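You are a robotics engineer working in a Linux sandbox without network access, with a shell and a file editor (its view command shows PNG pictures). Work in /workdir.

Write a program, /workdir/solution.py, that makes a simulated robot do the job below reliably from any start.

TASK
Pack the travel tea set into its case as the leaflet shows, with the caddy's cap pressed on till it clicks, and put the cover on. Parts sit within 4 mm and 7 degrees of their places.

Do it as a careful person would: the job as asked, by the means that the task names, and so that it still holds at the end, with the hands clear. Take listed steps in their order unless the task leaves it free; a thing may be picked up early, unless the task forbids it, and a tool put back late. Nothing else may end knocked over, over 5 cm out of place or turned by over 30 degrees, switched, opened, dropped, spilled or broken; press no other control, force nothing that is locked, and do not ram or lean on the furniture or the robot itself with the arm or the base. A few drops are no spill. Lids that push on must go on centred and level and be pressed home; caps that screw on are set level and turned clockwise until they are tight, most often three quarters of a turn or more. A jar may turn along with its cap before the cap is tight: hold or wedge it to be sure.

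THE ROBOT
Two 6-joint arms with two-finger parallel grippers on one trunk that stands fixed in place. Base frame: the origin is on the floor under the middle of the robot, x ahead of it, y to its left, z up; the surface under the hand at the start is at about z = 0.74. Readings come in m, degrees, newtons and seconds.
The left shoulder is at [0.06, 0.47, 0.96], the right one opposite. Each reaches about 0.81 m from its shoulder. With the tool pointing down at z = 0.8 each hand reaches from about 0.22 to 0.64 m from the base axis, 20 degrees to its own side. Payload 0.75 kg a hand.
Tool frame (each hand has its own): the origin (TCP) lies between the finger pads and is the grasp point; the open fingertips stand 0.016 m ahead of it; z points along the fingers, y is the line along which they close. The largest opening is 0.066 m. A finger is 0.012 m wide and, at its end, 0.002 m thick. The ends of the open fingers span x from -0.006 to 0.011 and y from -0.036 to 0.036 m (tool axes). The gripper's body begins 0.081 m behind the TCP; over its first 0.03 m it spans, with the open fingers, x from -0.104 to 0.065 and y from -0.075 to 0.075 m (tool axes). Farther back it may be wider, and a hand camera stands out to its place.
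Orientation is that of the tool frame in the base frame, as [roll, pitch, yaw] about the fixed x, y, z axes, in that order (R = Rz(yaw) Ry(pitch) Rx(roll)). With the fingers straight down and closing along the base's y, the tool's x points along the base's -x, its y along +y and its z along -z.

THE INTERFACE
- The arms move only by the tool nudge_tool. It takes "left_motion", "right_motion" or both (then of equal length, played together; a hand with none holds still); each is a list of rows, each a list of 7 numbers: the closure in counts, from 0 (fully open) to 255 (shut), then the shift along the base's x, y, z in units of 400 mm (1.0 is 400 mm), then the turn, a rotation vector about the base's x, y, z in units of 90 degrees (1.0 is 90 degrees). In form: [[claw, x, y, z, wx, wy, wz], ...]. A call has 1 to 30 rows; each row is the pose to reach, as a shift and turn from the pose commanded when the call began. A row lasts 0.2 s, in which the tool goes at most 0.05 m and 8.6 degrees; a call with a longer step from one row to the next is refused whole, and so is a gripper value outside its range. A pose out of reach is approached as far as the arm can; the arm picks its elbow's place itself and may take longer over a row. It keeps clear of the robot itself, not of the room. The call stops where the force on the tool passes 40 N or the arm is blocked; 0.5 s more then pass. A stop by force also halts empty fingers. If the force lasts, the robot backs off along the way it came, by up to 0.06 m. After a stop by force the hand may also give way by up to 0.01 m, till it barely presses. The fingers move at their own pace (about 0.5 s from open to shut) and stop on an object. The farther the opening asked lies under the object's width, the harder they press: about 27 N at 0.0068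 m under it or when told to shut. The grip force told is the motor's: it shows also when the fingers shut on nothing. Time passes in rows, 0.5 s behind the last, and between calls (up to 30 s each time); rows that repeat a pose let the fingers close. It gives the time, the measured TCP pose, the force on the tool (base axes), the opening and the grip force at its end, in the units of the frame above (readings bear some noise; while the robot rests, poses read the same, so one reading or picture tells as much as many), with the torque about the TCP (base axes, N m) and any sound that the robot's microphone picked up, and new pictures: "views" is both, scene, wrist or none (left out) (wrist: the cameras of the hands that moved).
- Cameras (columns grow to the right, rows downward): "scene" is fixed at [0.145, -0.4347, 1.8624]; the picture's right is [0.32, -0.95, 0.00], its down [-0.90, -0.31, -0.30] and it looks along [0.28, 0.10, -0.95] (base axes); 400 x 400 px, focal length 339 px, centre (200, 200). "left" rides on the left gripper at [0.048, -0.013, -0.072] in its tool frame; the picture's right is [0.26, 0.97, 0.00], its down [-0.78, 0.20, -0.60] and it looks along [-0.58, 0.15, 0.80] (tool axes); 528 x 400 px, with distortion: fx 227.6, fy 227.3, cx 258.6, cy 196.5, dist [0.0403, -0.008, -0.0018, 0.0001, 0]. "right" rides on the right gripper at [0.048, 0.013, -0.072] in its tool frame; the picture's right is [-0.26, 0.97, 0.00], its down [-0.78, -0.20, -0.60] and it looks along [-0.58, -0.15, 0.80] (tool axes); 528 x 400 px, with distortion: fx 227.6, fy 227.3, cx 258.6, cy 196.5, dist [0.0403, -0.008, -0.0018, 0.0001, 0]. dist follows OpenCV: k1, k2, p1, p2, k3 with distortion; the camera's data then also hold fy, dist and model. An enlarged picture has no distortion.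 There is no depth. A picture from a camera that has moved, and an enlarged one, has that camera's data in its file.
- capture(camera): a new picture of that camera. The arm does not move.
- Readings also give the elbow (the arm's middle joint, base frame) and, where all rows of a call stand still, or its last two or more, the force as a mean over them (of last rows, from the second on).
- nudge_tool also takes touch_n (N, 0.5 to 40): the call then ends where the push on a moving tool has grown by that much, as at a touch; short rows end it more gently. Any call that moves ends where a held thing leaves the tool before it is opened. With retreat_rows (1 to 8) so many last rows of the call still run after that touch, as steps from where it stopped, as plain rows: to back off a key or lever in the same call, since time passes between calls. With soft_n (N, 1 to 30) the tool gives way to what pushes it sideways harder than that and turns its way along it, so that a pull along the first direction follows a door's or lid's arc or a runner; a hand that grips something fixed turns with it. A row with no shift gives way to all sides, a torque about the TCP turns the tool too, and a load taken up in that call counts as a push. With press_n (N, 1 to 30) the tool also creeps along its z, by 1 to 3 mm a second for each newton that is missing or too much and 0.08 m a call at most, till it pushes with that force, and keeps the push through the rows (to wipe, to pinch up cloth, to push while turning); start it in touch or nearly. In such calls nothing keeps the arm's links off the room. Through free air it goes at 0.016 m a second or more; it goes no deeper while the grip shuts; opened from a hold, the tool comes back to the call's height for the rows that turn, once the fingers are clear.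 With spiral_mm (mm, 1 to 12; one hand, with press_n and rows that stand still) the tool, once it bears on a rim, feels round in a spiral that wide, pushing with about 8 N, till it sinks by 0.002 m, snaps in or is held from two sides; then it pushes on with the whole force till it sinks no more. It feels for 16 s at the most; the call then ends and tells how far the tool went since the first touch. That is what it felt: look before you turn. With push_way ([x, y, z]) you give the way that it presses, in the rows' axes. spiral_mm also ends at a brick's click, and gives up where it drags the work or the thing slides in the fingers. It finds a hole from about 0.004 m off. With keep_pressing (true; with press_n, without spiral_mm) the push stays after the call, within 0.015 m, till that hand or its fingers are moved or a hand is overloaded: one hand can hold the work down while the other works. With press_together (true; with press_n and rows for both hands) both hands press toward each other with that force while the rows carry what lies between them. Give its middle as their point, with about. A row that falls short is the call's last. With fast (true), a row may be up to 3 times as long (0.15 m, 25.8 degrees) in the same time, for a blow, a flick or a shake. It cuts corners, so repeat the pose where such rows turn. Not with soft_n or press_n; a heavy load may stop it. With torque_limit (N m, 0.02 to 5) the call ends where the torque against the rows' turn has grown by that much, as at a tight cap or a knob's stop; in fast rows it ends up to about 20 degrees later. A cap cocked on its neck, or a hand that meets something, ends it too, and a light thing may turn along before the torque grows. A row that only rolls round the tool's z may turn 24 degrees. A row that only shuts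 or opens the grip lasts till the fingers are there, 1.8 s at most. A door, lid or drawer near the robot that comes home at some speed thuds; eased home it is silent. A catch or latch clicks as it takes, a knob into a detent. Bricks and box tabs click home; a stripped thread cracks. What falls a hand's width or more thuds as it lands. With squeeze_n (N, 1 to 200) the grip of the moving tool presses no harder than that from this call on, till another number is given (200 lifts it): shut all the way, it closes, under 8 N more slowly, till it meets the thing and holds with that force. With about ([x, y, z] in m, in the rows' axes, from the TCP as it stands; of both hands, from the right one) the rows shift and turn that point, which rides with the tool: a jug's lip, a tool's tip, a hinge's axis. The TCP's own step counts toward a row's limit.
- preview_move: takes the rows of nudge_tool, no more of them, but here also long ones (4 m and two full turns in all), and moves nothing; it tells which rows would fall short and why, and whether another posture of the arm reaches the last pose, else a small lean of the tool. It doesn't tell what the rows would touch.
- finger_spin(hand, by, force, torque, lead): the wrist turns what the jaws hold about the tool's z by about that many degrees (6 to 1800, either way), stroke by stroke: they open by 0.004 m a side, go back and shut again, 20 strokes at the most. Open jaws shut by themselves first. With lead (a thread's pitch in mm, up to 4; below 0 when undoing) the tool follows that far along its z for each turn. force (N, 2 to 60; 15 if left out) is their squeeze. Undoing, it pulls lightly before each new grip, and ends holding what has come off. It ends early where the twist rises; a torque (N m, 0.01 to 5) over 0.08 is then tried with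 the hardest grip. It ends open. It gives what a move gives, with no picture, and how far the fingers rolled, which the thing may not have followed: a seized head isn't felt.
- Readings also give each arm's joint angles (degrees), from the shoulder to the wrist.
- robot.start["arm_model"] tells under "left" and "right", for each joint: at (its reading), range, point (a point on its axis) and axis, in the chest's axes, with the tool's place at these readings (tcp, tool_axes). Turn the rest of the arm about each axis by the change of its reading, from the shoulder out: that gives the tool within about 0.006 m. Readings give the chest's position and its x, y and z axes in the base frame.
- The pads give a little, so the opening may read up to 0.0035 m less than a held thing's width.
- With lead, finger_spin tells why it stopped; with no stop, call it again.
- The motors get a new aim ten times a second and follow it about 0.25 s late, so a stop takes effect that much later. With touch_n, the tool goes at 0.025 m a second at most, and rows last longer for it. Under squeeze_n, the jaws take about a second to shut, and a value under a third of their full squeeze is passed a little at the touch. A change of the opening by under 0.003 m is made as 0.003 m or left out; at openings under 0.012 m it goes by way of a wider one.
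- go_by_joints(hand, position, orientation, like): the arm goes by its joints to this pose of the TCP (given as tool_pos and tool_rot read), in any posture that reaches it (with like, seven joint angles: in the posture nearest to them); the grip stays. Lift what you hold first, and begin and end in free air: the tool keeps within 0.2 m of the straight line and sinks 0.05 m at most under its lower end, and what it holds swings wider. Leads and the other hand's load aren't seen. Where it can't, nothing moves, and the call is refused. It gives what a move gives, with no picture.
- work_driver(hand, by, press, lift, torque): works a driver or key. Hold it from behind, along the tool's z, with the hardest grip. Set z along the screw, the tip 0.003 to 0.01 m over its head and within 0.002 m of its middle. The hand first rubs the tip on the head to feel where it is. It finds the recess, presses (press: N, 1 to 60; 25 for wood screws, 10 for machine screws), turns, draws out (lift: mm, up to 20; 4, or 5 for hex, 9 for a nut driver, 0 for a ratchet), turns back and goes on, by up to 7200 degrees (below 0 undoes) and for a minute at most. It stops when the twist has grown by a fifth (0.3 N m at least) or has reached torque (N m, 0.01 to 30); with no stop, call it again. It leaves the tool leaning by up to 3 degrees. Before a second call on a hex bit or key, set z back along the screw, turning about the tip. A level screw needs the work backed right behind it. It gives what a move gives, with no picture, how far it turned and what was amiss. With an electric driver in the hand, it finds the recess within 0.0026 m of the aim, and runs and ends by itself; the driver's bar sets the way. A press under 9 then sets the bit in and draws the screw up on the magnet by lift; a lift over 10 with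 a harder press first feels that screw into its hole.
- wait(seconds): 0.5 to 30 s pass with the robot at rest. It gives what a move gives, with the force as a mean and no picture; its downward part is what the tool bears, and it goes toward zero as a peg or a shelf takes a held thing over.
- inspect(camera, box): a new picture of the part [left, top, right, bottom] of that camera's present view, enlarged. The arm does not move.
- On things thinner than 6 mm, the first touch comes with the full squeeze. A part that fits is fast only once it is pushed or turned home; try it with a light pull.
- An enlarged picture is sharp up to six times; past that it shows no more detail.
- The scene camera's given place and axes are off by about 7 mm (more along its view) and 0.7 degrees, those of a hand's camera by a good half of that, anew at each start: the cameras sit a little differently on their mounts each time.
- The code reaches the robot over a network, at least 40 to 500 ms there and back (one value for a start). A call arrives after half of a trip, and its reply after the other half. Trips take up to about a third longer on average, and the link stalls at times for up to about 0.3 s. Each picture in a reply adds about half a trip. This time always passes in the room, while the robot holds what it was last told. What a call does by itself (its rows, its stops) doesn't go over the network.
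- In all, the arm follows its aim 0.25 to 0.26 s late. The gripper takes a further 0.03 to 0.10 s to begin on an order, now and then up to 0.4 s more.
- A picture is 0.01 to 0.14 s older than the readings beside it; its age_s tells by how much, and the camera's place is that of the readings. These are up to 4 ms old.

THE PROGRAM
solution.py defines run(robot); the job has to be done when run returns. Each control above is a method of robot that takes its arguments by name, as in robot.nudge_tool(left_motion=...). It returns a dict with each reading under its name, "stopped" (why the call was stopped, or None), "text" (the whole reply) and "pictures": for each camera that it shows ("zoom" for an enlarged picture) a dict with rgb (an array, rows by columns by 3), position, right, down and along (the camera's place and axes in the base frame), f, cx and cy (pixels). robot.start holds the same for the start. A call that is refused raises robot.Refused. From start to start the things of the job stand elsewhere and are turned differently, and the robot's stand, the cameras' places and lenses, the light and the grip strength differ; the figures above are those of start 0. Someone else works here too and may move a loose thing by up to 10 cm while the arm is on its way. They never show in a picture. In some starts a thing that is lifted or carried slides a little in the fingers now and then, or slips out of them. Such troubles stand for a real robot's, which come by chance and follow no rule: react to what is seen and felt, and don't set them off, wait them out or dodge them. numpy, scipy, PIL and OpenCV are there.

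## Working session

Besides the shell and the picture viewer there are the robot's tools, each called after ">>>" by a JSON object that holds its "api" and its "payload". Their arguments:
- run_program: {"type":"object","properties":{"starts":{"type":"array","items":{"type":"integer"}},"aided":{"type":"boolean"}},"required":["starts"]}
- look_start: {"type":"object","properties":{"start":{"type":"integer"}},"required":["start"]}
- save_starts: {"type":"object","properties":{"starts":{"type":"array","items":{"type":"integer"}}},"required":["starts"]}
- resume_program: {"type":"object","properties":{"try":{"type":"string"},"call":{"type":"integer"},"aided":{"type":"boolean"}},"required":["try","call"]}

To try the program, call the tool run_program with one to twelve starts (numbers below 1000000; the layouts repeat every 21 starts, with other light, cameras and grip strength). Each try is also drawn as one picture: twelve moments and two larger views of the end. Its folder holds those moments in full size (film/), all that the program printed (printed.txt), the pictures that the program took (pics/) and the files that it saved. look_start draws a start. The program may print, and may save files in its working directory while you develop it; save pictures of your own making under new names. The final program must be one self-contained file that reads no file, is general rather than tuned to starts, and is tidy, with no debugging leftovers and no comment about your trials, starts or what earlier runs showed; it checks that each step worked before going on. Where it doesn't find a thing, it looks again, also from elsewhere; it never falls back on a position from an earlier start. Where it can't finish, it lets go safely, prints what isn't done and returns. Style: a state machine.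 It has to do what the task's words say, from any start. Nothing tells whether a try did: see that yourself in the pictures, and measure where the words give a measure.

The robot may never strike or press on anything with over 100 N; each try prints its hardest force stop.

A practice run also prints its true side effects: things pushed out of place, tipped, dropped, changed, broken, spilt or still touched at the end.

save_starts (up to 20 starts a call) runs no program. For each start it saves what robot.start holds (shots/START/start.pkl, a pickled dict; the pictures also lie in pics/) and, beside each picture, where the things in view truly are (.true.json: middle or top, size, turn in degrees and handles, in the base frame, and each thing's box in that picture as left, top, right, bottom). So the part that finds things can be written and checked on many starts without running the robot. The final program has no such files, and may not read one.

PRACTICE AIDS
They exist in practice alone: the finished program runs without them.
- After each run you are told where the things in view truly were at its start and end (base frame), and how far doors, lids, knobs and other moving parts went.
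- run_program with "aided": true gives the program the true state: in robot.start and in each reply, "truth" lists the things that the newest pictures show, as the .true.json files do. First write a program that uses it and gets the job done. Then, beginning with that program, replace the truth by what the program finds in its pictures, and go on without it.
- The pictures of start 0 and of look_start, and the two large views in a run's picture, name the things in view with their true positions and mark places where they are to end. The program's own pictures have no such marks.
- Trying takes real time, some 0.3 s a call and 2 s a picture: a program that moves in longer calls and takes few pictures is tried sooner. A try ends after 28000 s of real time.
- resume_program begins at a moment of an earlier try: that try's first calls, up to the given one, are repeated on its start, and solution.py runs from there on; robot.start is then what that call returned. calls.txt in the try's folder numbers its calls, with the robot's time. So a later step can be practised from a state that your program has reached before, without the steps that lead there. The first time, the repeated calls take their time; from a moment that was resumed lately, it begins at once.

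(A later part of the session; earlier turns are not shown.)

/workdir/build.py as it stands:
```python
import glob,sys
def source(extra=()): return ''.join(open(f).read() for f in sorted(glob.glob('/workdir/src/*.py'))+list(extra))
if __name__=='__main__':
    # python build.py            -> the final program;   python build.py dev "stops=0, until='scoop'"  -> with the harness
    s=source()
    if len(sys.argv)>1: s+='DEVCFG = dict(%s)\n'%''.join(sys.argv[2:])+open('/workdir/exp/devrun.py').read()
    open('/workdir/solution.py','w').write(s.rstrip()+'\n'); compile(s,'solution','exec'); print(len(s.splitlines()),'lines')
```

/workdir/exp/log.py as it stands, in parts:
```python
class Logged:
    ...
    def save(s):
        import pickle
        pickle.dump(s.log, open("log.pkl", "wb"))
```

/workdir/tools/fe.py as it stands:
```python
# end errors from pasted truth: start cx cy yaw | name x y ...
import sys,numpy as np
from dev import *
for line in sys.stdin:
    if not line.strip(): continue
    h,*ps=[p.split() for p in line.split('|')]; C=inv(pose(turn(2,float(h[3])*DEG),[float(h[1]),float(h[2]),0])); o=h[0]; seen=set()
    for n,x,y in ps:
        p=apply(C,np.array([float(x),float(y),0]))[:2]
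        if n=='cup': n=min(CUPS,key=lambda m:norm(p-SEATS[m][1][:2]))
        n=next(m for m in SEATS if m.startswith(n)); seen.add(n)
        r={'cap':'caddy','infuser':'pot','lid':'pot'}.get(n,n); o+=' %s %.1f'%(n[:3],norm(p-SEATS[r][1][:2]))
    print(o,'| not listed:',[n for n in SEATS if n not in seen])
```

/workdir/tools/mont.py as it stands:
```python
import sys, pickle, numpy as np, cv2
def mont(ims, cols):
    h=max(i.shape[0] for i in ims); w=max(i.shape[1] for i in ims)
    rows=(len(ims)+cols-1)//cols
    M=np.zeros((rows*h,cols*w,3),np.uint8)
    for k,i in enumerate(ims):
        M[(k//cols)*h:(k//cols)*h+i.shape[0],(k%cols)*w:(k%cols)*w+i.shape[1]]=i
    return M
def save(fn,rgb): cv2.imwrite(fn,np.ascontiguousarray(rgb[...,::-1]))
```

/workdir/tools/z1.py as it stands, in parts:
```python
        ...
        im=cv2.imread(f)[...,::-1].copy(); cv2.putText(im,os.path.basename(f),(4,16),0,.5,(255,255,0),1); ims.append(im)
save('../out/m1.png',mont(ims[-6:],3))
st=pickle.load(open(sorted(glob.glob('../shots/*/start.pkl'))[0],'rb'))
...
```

```bash
cd /workdir/tools; python fe.py <<'EOF'
333 490 -145 -90|pot 537 -57|pitcher 537 -149|caddy 538 -236|cup 466 -42|cup 466 -110|cup 465 -179|cup 467 -246|infuser 536 -56|lid 536 -55|scoop 417 -145|cover 489 -144|cap 538 -236
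334 473 -209 -85|pot 511 -117|pitcher 521 -210|caddy 529 -296|cup 440 -110|cup 446 -178|cup 452 -246|cup 458 -313|infuser 509 -117|lid 508 -118|scoop 401 -217|cover 473 -209|cap 529 -296
335 499 -145 -91|pot 547 -58|pitcher 546 -149|caddy 546 -237|cup 477 -43|cup 476 -109|cup 475 -177|cup 474 -245|infuser 548 -56|lid 549 -56|scoop 428 -143|cover 500 -144|cap 546 -237
337 494 -158 -91|pot 544 -70|pitcher 541 -162|caddy 541 -250|cup 473 -56|cup 471 -123|cup 471 -192|cup 468 -258|infuser 544 -69|lid 544 -69|scoop 421 -157|cover 495 -157|cap 541 -250
338 480 -354 -86|pot 521 -262|pitcher 527 -357|caddy 534 -442|cup 450 -253|cup 454 -320|cup 460 -389|infuser 523 -262|lid 522 -261|cover 481 -353|cap 534 -442
339 567 -213 -89|pot 612 -123|pitcher 614 -216|caddy 616 -303|cup 541 -111|cup 542 -179|cup 543 -247|infuser 611 -124|lid 611 -124|scoop 495 -214|cover 566 -214|cap 616 -303
340 508 -169 -88|pot 553 -79|pitcher 554 -172|caddy 559 -259|cup 481 -68|cup 484 -136|cup 486 -204|cup 488 -271|infuser 553 -79|lid 553 -79|scoop 438 -173|cover 507 -170|cap 559 -259
341 465 -171 0|pot 378 -125|pitcher 471 -124|caddy 558 -124|cup 364 -194|cup 430 -195|cup 499 -195|cup 567 -195|infuser 377 -125|lid 377 -124|scoop 465 -244|cover 466 -172|cap 558 -124
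342 505 -137 -93|pot 557 -52|pitcher 551 -143|caddy 548 -231|cup 487 -33|cup 483 -101|cup 480 -169|cup 476 -238|infuser 556 -51|lid 556 -50|scoop 432 -133|cover 506 -136|cap 548 -231
343 475 -103 171|pot 555 -163|pitcher 463 -149|cup 580 -95|cup 513 -84|cup 445 -74|cup 378 -64|infuser 554 -163|lid 554 -162|scoop 487 -33|cover 474 -104
344 505 -163 -90|pot 553 -75|pitcher 552 -169|caddy 552 -255|cup 481 -62|cup 481 -129|cup 481 -197|cup 481 -264|infuser 554 -74|lid 554 -74|scoop 434 -163|cover 505 -163|cap 552 -255
EOF
cat ../runs/034_start336/printed.txt; ls ../runs/034_start336/pics | grep png | sort -n | tail -230 | tr '\n' ' '; cat replay.py; cat lg.py
```

```text
333 pot 0.0 pit 1.0 cad 1.4 gre 1.0 blu 1.0 whi 1.2 bla 1.3 inf 1.4 lid 2.2 sco 1.5 cov 1.4 cap 1.4 | not listed: []
334 pot 1.2 pit 0.8 cad 1.3 gre 0.7 blu 0.9 whi 1.1 bla 0.4 inf 3.2 lid 4.2 sco 1.9 cov 0.0 cap 1.3 | not listed: []
335 pot 0.6 pit 1.8 cad 1.8 gre 0.4 blu 1.6 whi 1.6 bla 1.7 inf 1.9 lid 2.4 sco 0.9 cov 1.4 cap 1.8 | not listed: []
337 pot 1.7 pit 1.8 cad 1.8 gre 1.1 blu 0.6 whi 1.5 bla 1.6 inf 2.4 lid 2.4 sco 1.5 cov 1.4 cap 1.8 | not listed: []
338 pot 1.0 pit 1.3 cad 0.9 gre 1.2 blu 1.7 whi 1.5 inf 2.4 lid 2.3 cov 1.4 cap 0.9 | not listed: ['scoop', 'black cup']
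339 pot 1.3 pit 1.2 cad 1.2 gre 0.6 blu 0.7 whi 0.9 inf 1.5 lid 1.5 sco 0.6 cov 1.4 cap 1.2 | not listed: ['black cup']
340 pot 1.2 pit 1.2 cad 0.9 gre 0.4 blu 1.0 whi 0.6 bla 0.8 inf 1.2 lid 1.2 sco 2.1 cov 1.4 cap 0.9 | not listed: []
341 pot 1.4 pit 1.0 cad 1.0 gre 1.3 blu 1.0 whi 0.2 bla 0.2 inf 1.0 lid 0.0 sco 1.5 cov 1.4 cap 1.0 | not listed: []
342 pot 0.6 pit 1.6 cad 0.9 gre 1.0 blu 0.8 whi 0.9 bla 0.4 inf 0.8 lid 1.7 sco 1.6 cov 1.4 cap 0.9 | not listed: []
343 pot 0.5 pit 0.5 gre 0.7 blu 1.1 whi 0.2 bla 0.5 inf 0.6 lid 1.3 sco 1.0 cov 1.4 | not listed: ['caddy', 'cap']
344 pot 1.0 pit 1.0 cad 0.0 gre 1.0 blu 0.2 whi 0.2 bla 1.0 inf 2.2 lid 2.2 sco 0.5 cov 0.0 cap 0.0 | not listed: []
The scoop has slid in the fingers.
Held up: stopped in row 8 (right hand): the held thing left the tool; the commanded pose is now the measured one
The cap has slipped out of the fingers.
Held up: stopped in row 6 (right hand): the held thing left the tool; the commanded pose is now the measured one
The cap has slipped out of the fingers.
Held up: stopped in row 11 (right hand): the held thing left the tool; the commanded pose is now the measured one
The cap has slipped out of the fingers.
Held up: stopped in row 6 (right hand): the held thing left the tool; the commanded pose is now the measured one
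The cap has slipped out of the fingers.
Not done: cap, infuser, lid, cover
365_right.png 367_right.png 371_right.png 375_right.png 379_right.png 380_right.png 384_right.png 386_right.png 398_right.png 400_right.png 402_right.png 404_right.png 405_right.png 409_right.png 411_right.png 416_right.png 423_right.png 425_right.png 427_right.png 430_right.png 431_right.png 435_right.png 438_right.png 446_right.png 448_right.png 450_right.png 452_right.png 453_right.png 457_right.png 460_right.png 465_right.png 468_right.png 470_right.png 472_right.png 483_right.png 485_right.png 487_right.png 489_right.png 498_right.png 500_right.png 502_right.png 504_right.png 514_right.png 517_right.png 519_right.png 525_right.png 530_right.png 531_right.png 535_right.png 537_right.png 542_right.png 545_right.png 547_right.png 549_right.png 560_right.png 562_right.png 564_right.png 566_right.png 574_right.png 576_right.png 578_right.png 580_right.png 591_right.png 594_right.png 596_right.png 602_right.png 607_right.png 608_right.png 612_right.png 615_right.png 620_right.png 624_right.png 626_right.png 628_right.png 637_right.png 639_right.png 641_right.png 643_right.png 652_right.png 654_right.png 656_right.png 658_right.png 666_right.png 669_right.png 671_right.png 678_right.png 682_right.png 683_right.png 687_right.png 689_right.png 696_right.png 699_right.png 701_right.png 703_right.png 713_right.png 715_right.png 717_right.png 719_right.png 728_right.png 730_right.png 732_right.png 734_right.png 743_right.png 747_right.png 749_right.png 755_right.png 759_right.png 760_right.png 764_right.png 766_right.png 772_right.png 775_right.png 777_right.png 779_right.png 788_right.png 790_right.png 792_right.png 794_right.png 802_right.png 804_right.png 806_right.png 808_right.png 818_right.png 822_right.png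 824_right.png 830_right.png 834_right.png 835_right.png 840_right.png 842_right.png 847_right.png 850_right.png 852_right.png 854_right.png 863_right.png 866_right.png 868_right.png 870_right.png 878_right.png 880_right.png 882_right.png 884_right.png 892_right.png 895_right.png 897_right.png 903_right.png 908_right.png 909_right.png 913_right.png 915_right.png 920_right.png 923_right.png 925_right.png 927_right.png 936_right.png 938_right.png 940_right.png 942_right.png 950_right.png 952_right.png 955_right.png 957_right.png 966_right.png 969_right.png 971_right.png 977_right.png 981_right.png 982_right.png 986_right.png 988_right.png 993_right.png 996_right.png 998_right.png 1000_right.png 1009_right.png 1012_right.png 1014_right.png 1016_right.png 1024_right.png 1026_right.png 1028_right.png 1030_right.png 1038_right.png 1041_right.png 1043_right.png 1049_right.png 1054_right.png 1055_right.png 1059_right.png 1061_right.png 1066_right.png 1069_right.png 1071_right.png 1073_right.png 1081_right.png 1083_right.png 1085_right.png 1087_right.png 1095_right.png 1097_right.png 1099_right.png 1101_right.png 1110_right.png 1113_right.png 1115_right.png 1121_right.png 1125_right.png 1126_right.png 1130_right.png 1132_right.png 1137_right.png 1140_right.png 1142_right.png 1144_right.png 1152_right.png 1154_right.png 1156_right.png 1158_right.png 1169_right.png 1171_right.png 1173_right.png 1175_right.png 1186_right.png 1189_right.png 1191_right.png 1197_right.png 1201_right.png 1202_right.png 1206_right.png 1208_right.png # replay.py SOLUTION RUN OUT : feed a run's logged replies to a program and record its commands
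import sys,pickle,glob,os,importlib.util,numpy as np,cv2,time
sol,run,out=sys.argv[1:4]
d='/workdir/runs/'+run; log,_=pickle.load(open(d+'/log.pkl','rb'))
fs=[f for f in sorted(glob.glob(d+'/pics/*.png'),key=lambda f:int(os.path.basename(f).split('_')[0])) if not os.path.basename(f).startswith('000')]
files=dict(zip([i for i,e in enumerate(log) if e['name']=='capture'],fs))
class End(BaseException): pass
class Robot:
    class Refused(Exception): pass
    start=log[0]['out']; i=0; cmds=[]; worst=0
    def __getattr__(s,name):
        def call(**k):
            s.i+=1
            if s.i>=len(log) or log[s.i]['name']!=name or set(log[s.i]['args'])!=set(k): raise End()
            o=dict(log[s.i]['out']); s.cmds.append((name,k))
            if name=='capture':
                c=k['camera']; o['pictures']={c:dict(o['pictures'][c],rgb=cv2.imread(files[s.i])[...,::-1].copy())}
            return o
        return call
spec=importlib.util.spec_from_file_location('s',sol); m=importlib.util.module_from_spec(spec); sys.modules['s']=m; spec.loader.exec_module(m)
r=Robot(); t=time.time()
try: m.run(r)
except End: print('left the log')
print(run,'calls',len(r.cmds),'of',len(log)-1,'%.0fs'%(time.time()-t)); pickle.dump(r.cmds,open(out,'wb'))
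import sys,pickle,glob,io,json,os; from dev import *
def rundir(run): return f'/workdir/runs/{run}' if os.path.isdir(f'/workdir/runs/{run}') else sorted(glob.glob(f'/workdir/runs/{run}*'))[0]
def load(run): return pickle.load(open(rundir(run)+'/log.pkl','rb'))
def thaw(data):
    class U(pickle.Unpickler):
        def find_class(s,m,n): return Exception if n=='Refused' else super().find_class(m,n)
        def persistent_load(s,k):
            a,b=k.split(':'); return SHAPES.get(b) if a=='shape' else getattr(sol,b) if a=='class' else None
    j=U(io.BytesIO(data)).load(); S=j.scene
    if S.packed: S.shapes=dict(SHAPES); S.shapes['case']=S.bodies['case'].shape=filled(S.packed)
    return j
class Run:
    def __init__(s,run):
        s.dir=rundir(run); s.log,s.snaps=load(run)
        fs=sorted(glob.glob(s.dir+'/pics/*.png'),key=lambda f:int(os.path.basename(f).split('_')[0]))
        fs=[f for f in fs if not os.path.basename(f).startswith('000')]
        s.files=dict(zip([i for i,e in enumerate(s.log) if e['name']=='capture'],fs))
    def picture(s,i):
        p=dict(list(s.log[i]['out']['pictures'].values())[0]); p['rgb']=cv2.imread(s.files[i])[...,::-1].copy(); return p
    def look(s,i):
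        "job before look i, its focus, and the (masked) shot"
        focus,data=s.snaps['look',i]; job=thaw(data); p=s.picture(i); shot=Shot(job.arm,p); shot.rgb=p['rgb']; shot.play=job.arm.play.copy(); shot.mask_fingers()
        return job,focus,shot
    def state(s,i,name=None): return thaw(next(v for k,v in s.snaps.items() if k[0]=='state' and k[1]==i and name in (None,k[2])))
    def truth(s,i): return s.log[i]['out'].get('truth')
def crop(shot,bodies,box=None,S=2.0,others=()):
    im=cv2.resize(shot.rgb,None,fx=S,fy=S,interpolation=cv2.INTER_CUBIC); im=np.uint8(255*(im/255.)**.8)
    for k,b in enumerate(bodies):
        for u in shot.edges(b.shape,b.T,others)[0]: cv2.circle(im,tuple(int(x) for x in np.round((u+.5)*S-.5)),1,[(255,0,255),(0,255,255),(0,255,0)][k%3],-1)
    return im if box is None else im[int(box[1]*S):int(box[3]*S),int(box[0]*S):int(box[2]*S)]
if __name__=='__main__':
    log,snaps=load(sys.argv[1]); a,b=int(sys.argv[2]),int(sys.argv[3])
    for i in range(a,min(b+1,len(log))):
        e=log[i]; o=e['out']
        if e['name']!='nudge_tool': print(i,e['name'],e['tag']); continue
        h='left' if 'left_motion' in e['args'] else 'right'; r=np.array(e['args'][h+'_motion'])
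        print(i,e['tag'][:8],h[0],len(r),'d',(r[-1,1:4]*400).round(0),(r[-1,4:]*90).round(0),'p',(np.array(o[h+'_tool_pos'])*1e3).round(1),'q',np.array(o[h+'_joint angles'])[[0,1,3,4,5,6]].round(0),'f',np.array(o[h+'_contact_force']).round(0),'w%.1f'%(o[h+'_grip_width']*1e3),'STOP' if o['stopped'] else '',o.get('heard',''))
```

View /workdir/runs/034_start336/film.png

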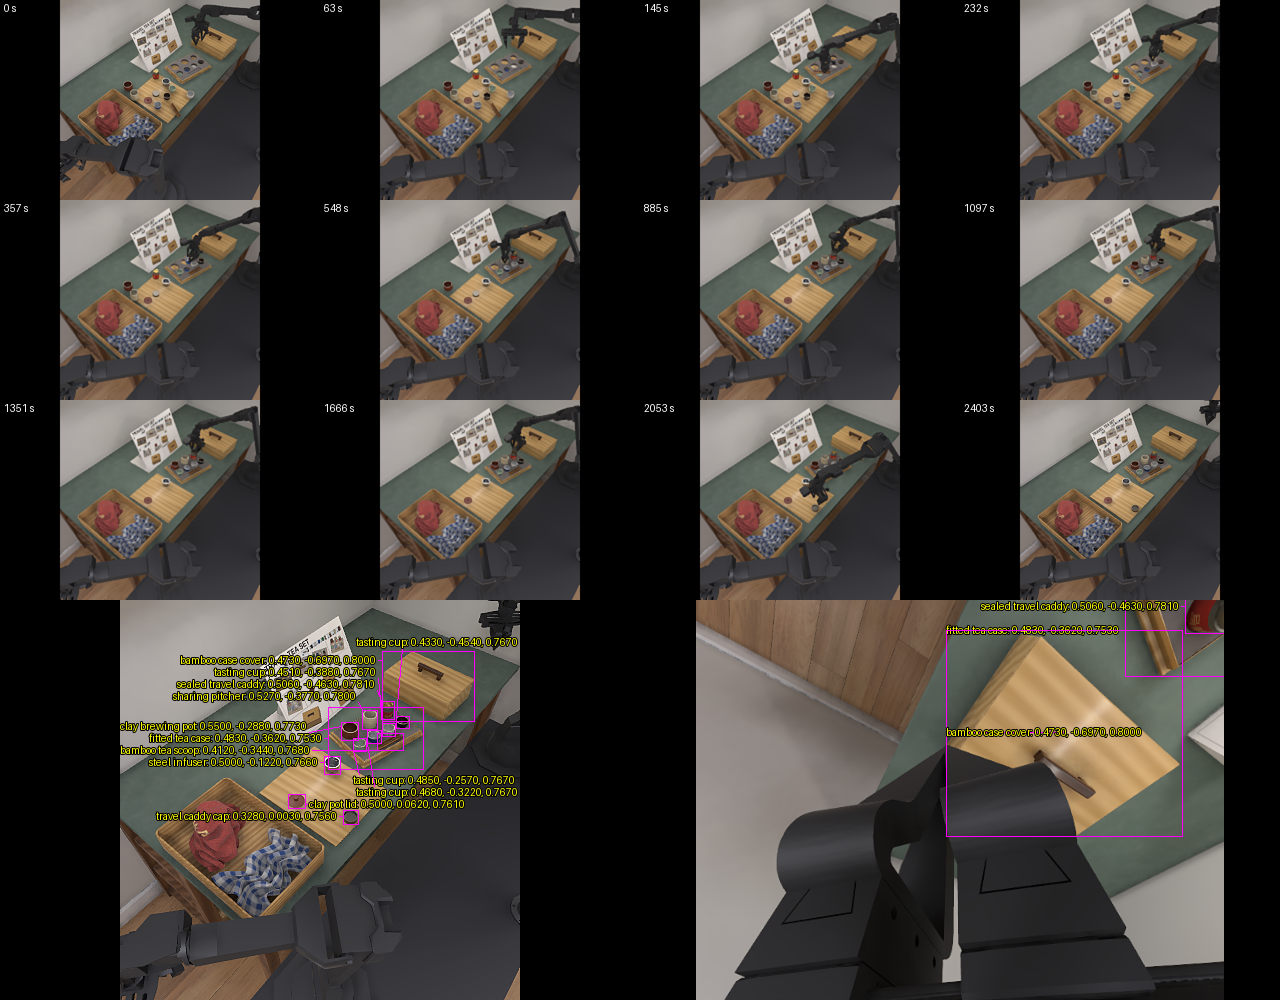

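```bash
cd /workdir/tools; cat > z3.py <<'EOF'
# z3.py RUNDIR first last [step] [cols]: montage of hand pictures
from dev import *
d=sys.argv[1]; fs=sorted(glob.glob(f'../runs/{d}/pics/*t.png'),key=lambda f:int(os.path.basename(f).split('_')[0]))
fs=[f for f in fs if int(sys.argv[2])<=int(os.path.basename(f).split('_')[0])<=int(sys.argv[3])][::int(sys.argv[4]) if len(sys.argv)>4 else 1]
ims=[]
for f in fs:
    im=np.uint8(255*(cv2.imread(f)[0:260,110:430,::-1]/255.)**.7).copy(); cv2.putText(im,os.path.basename(f)[:-4],(4,16),0,.5,(255,255,0),1); ims.append(im)
save('../out/m1.png',mont(ims,int(sys.argv[5]) if len(sys.argv)>5 else 5))
EOF
python z3.py 034_start336 430 562
```

```text
(no output)
```

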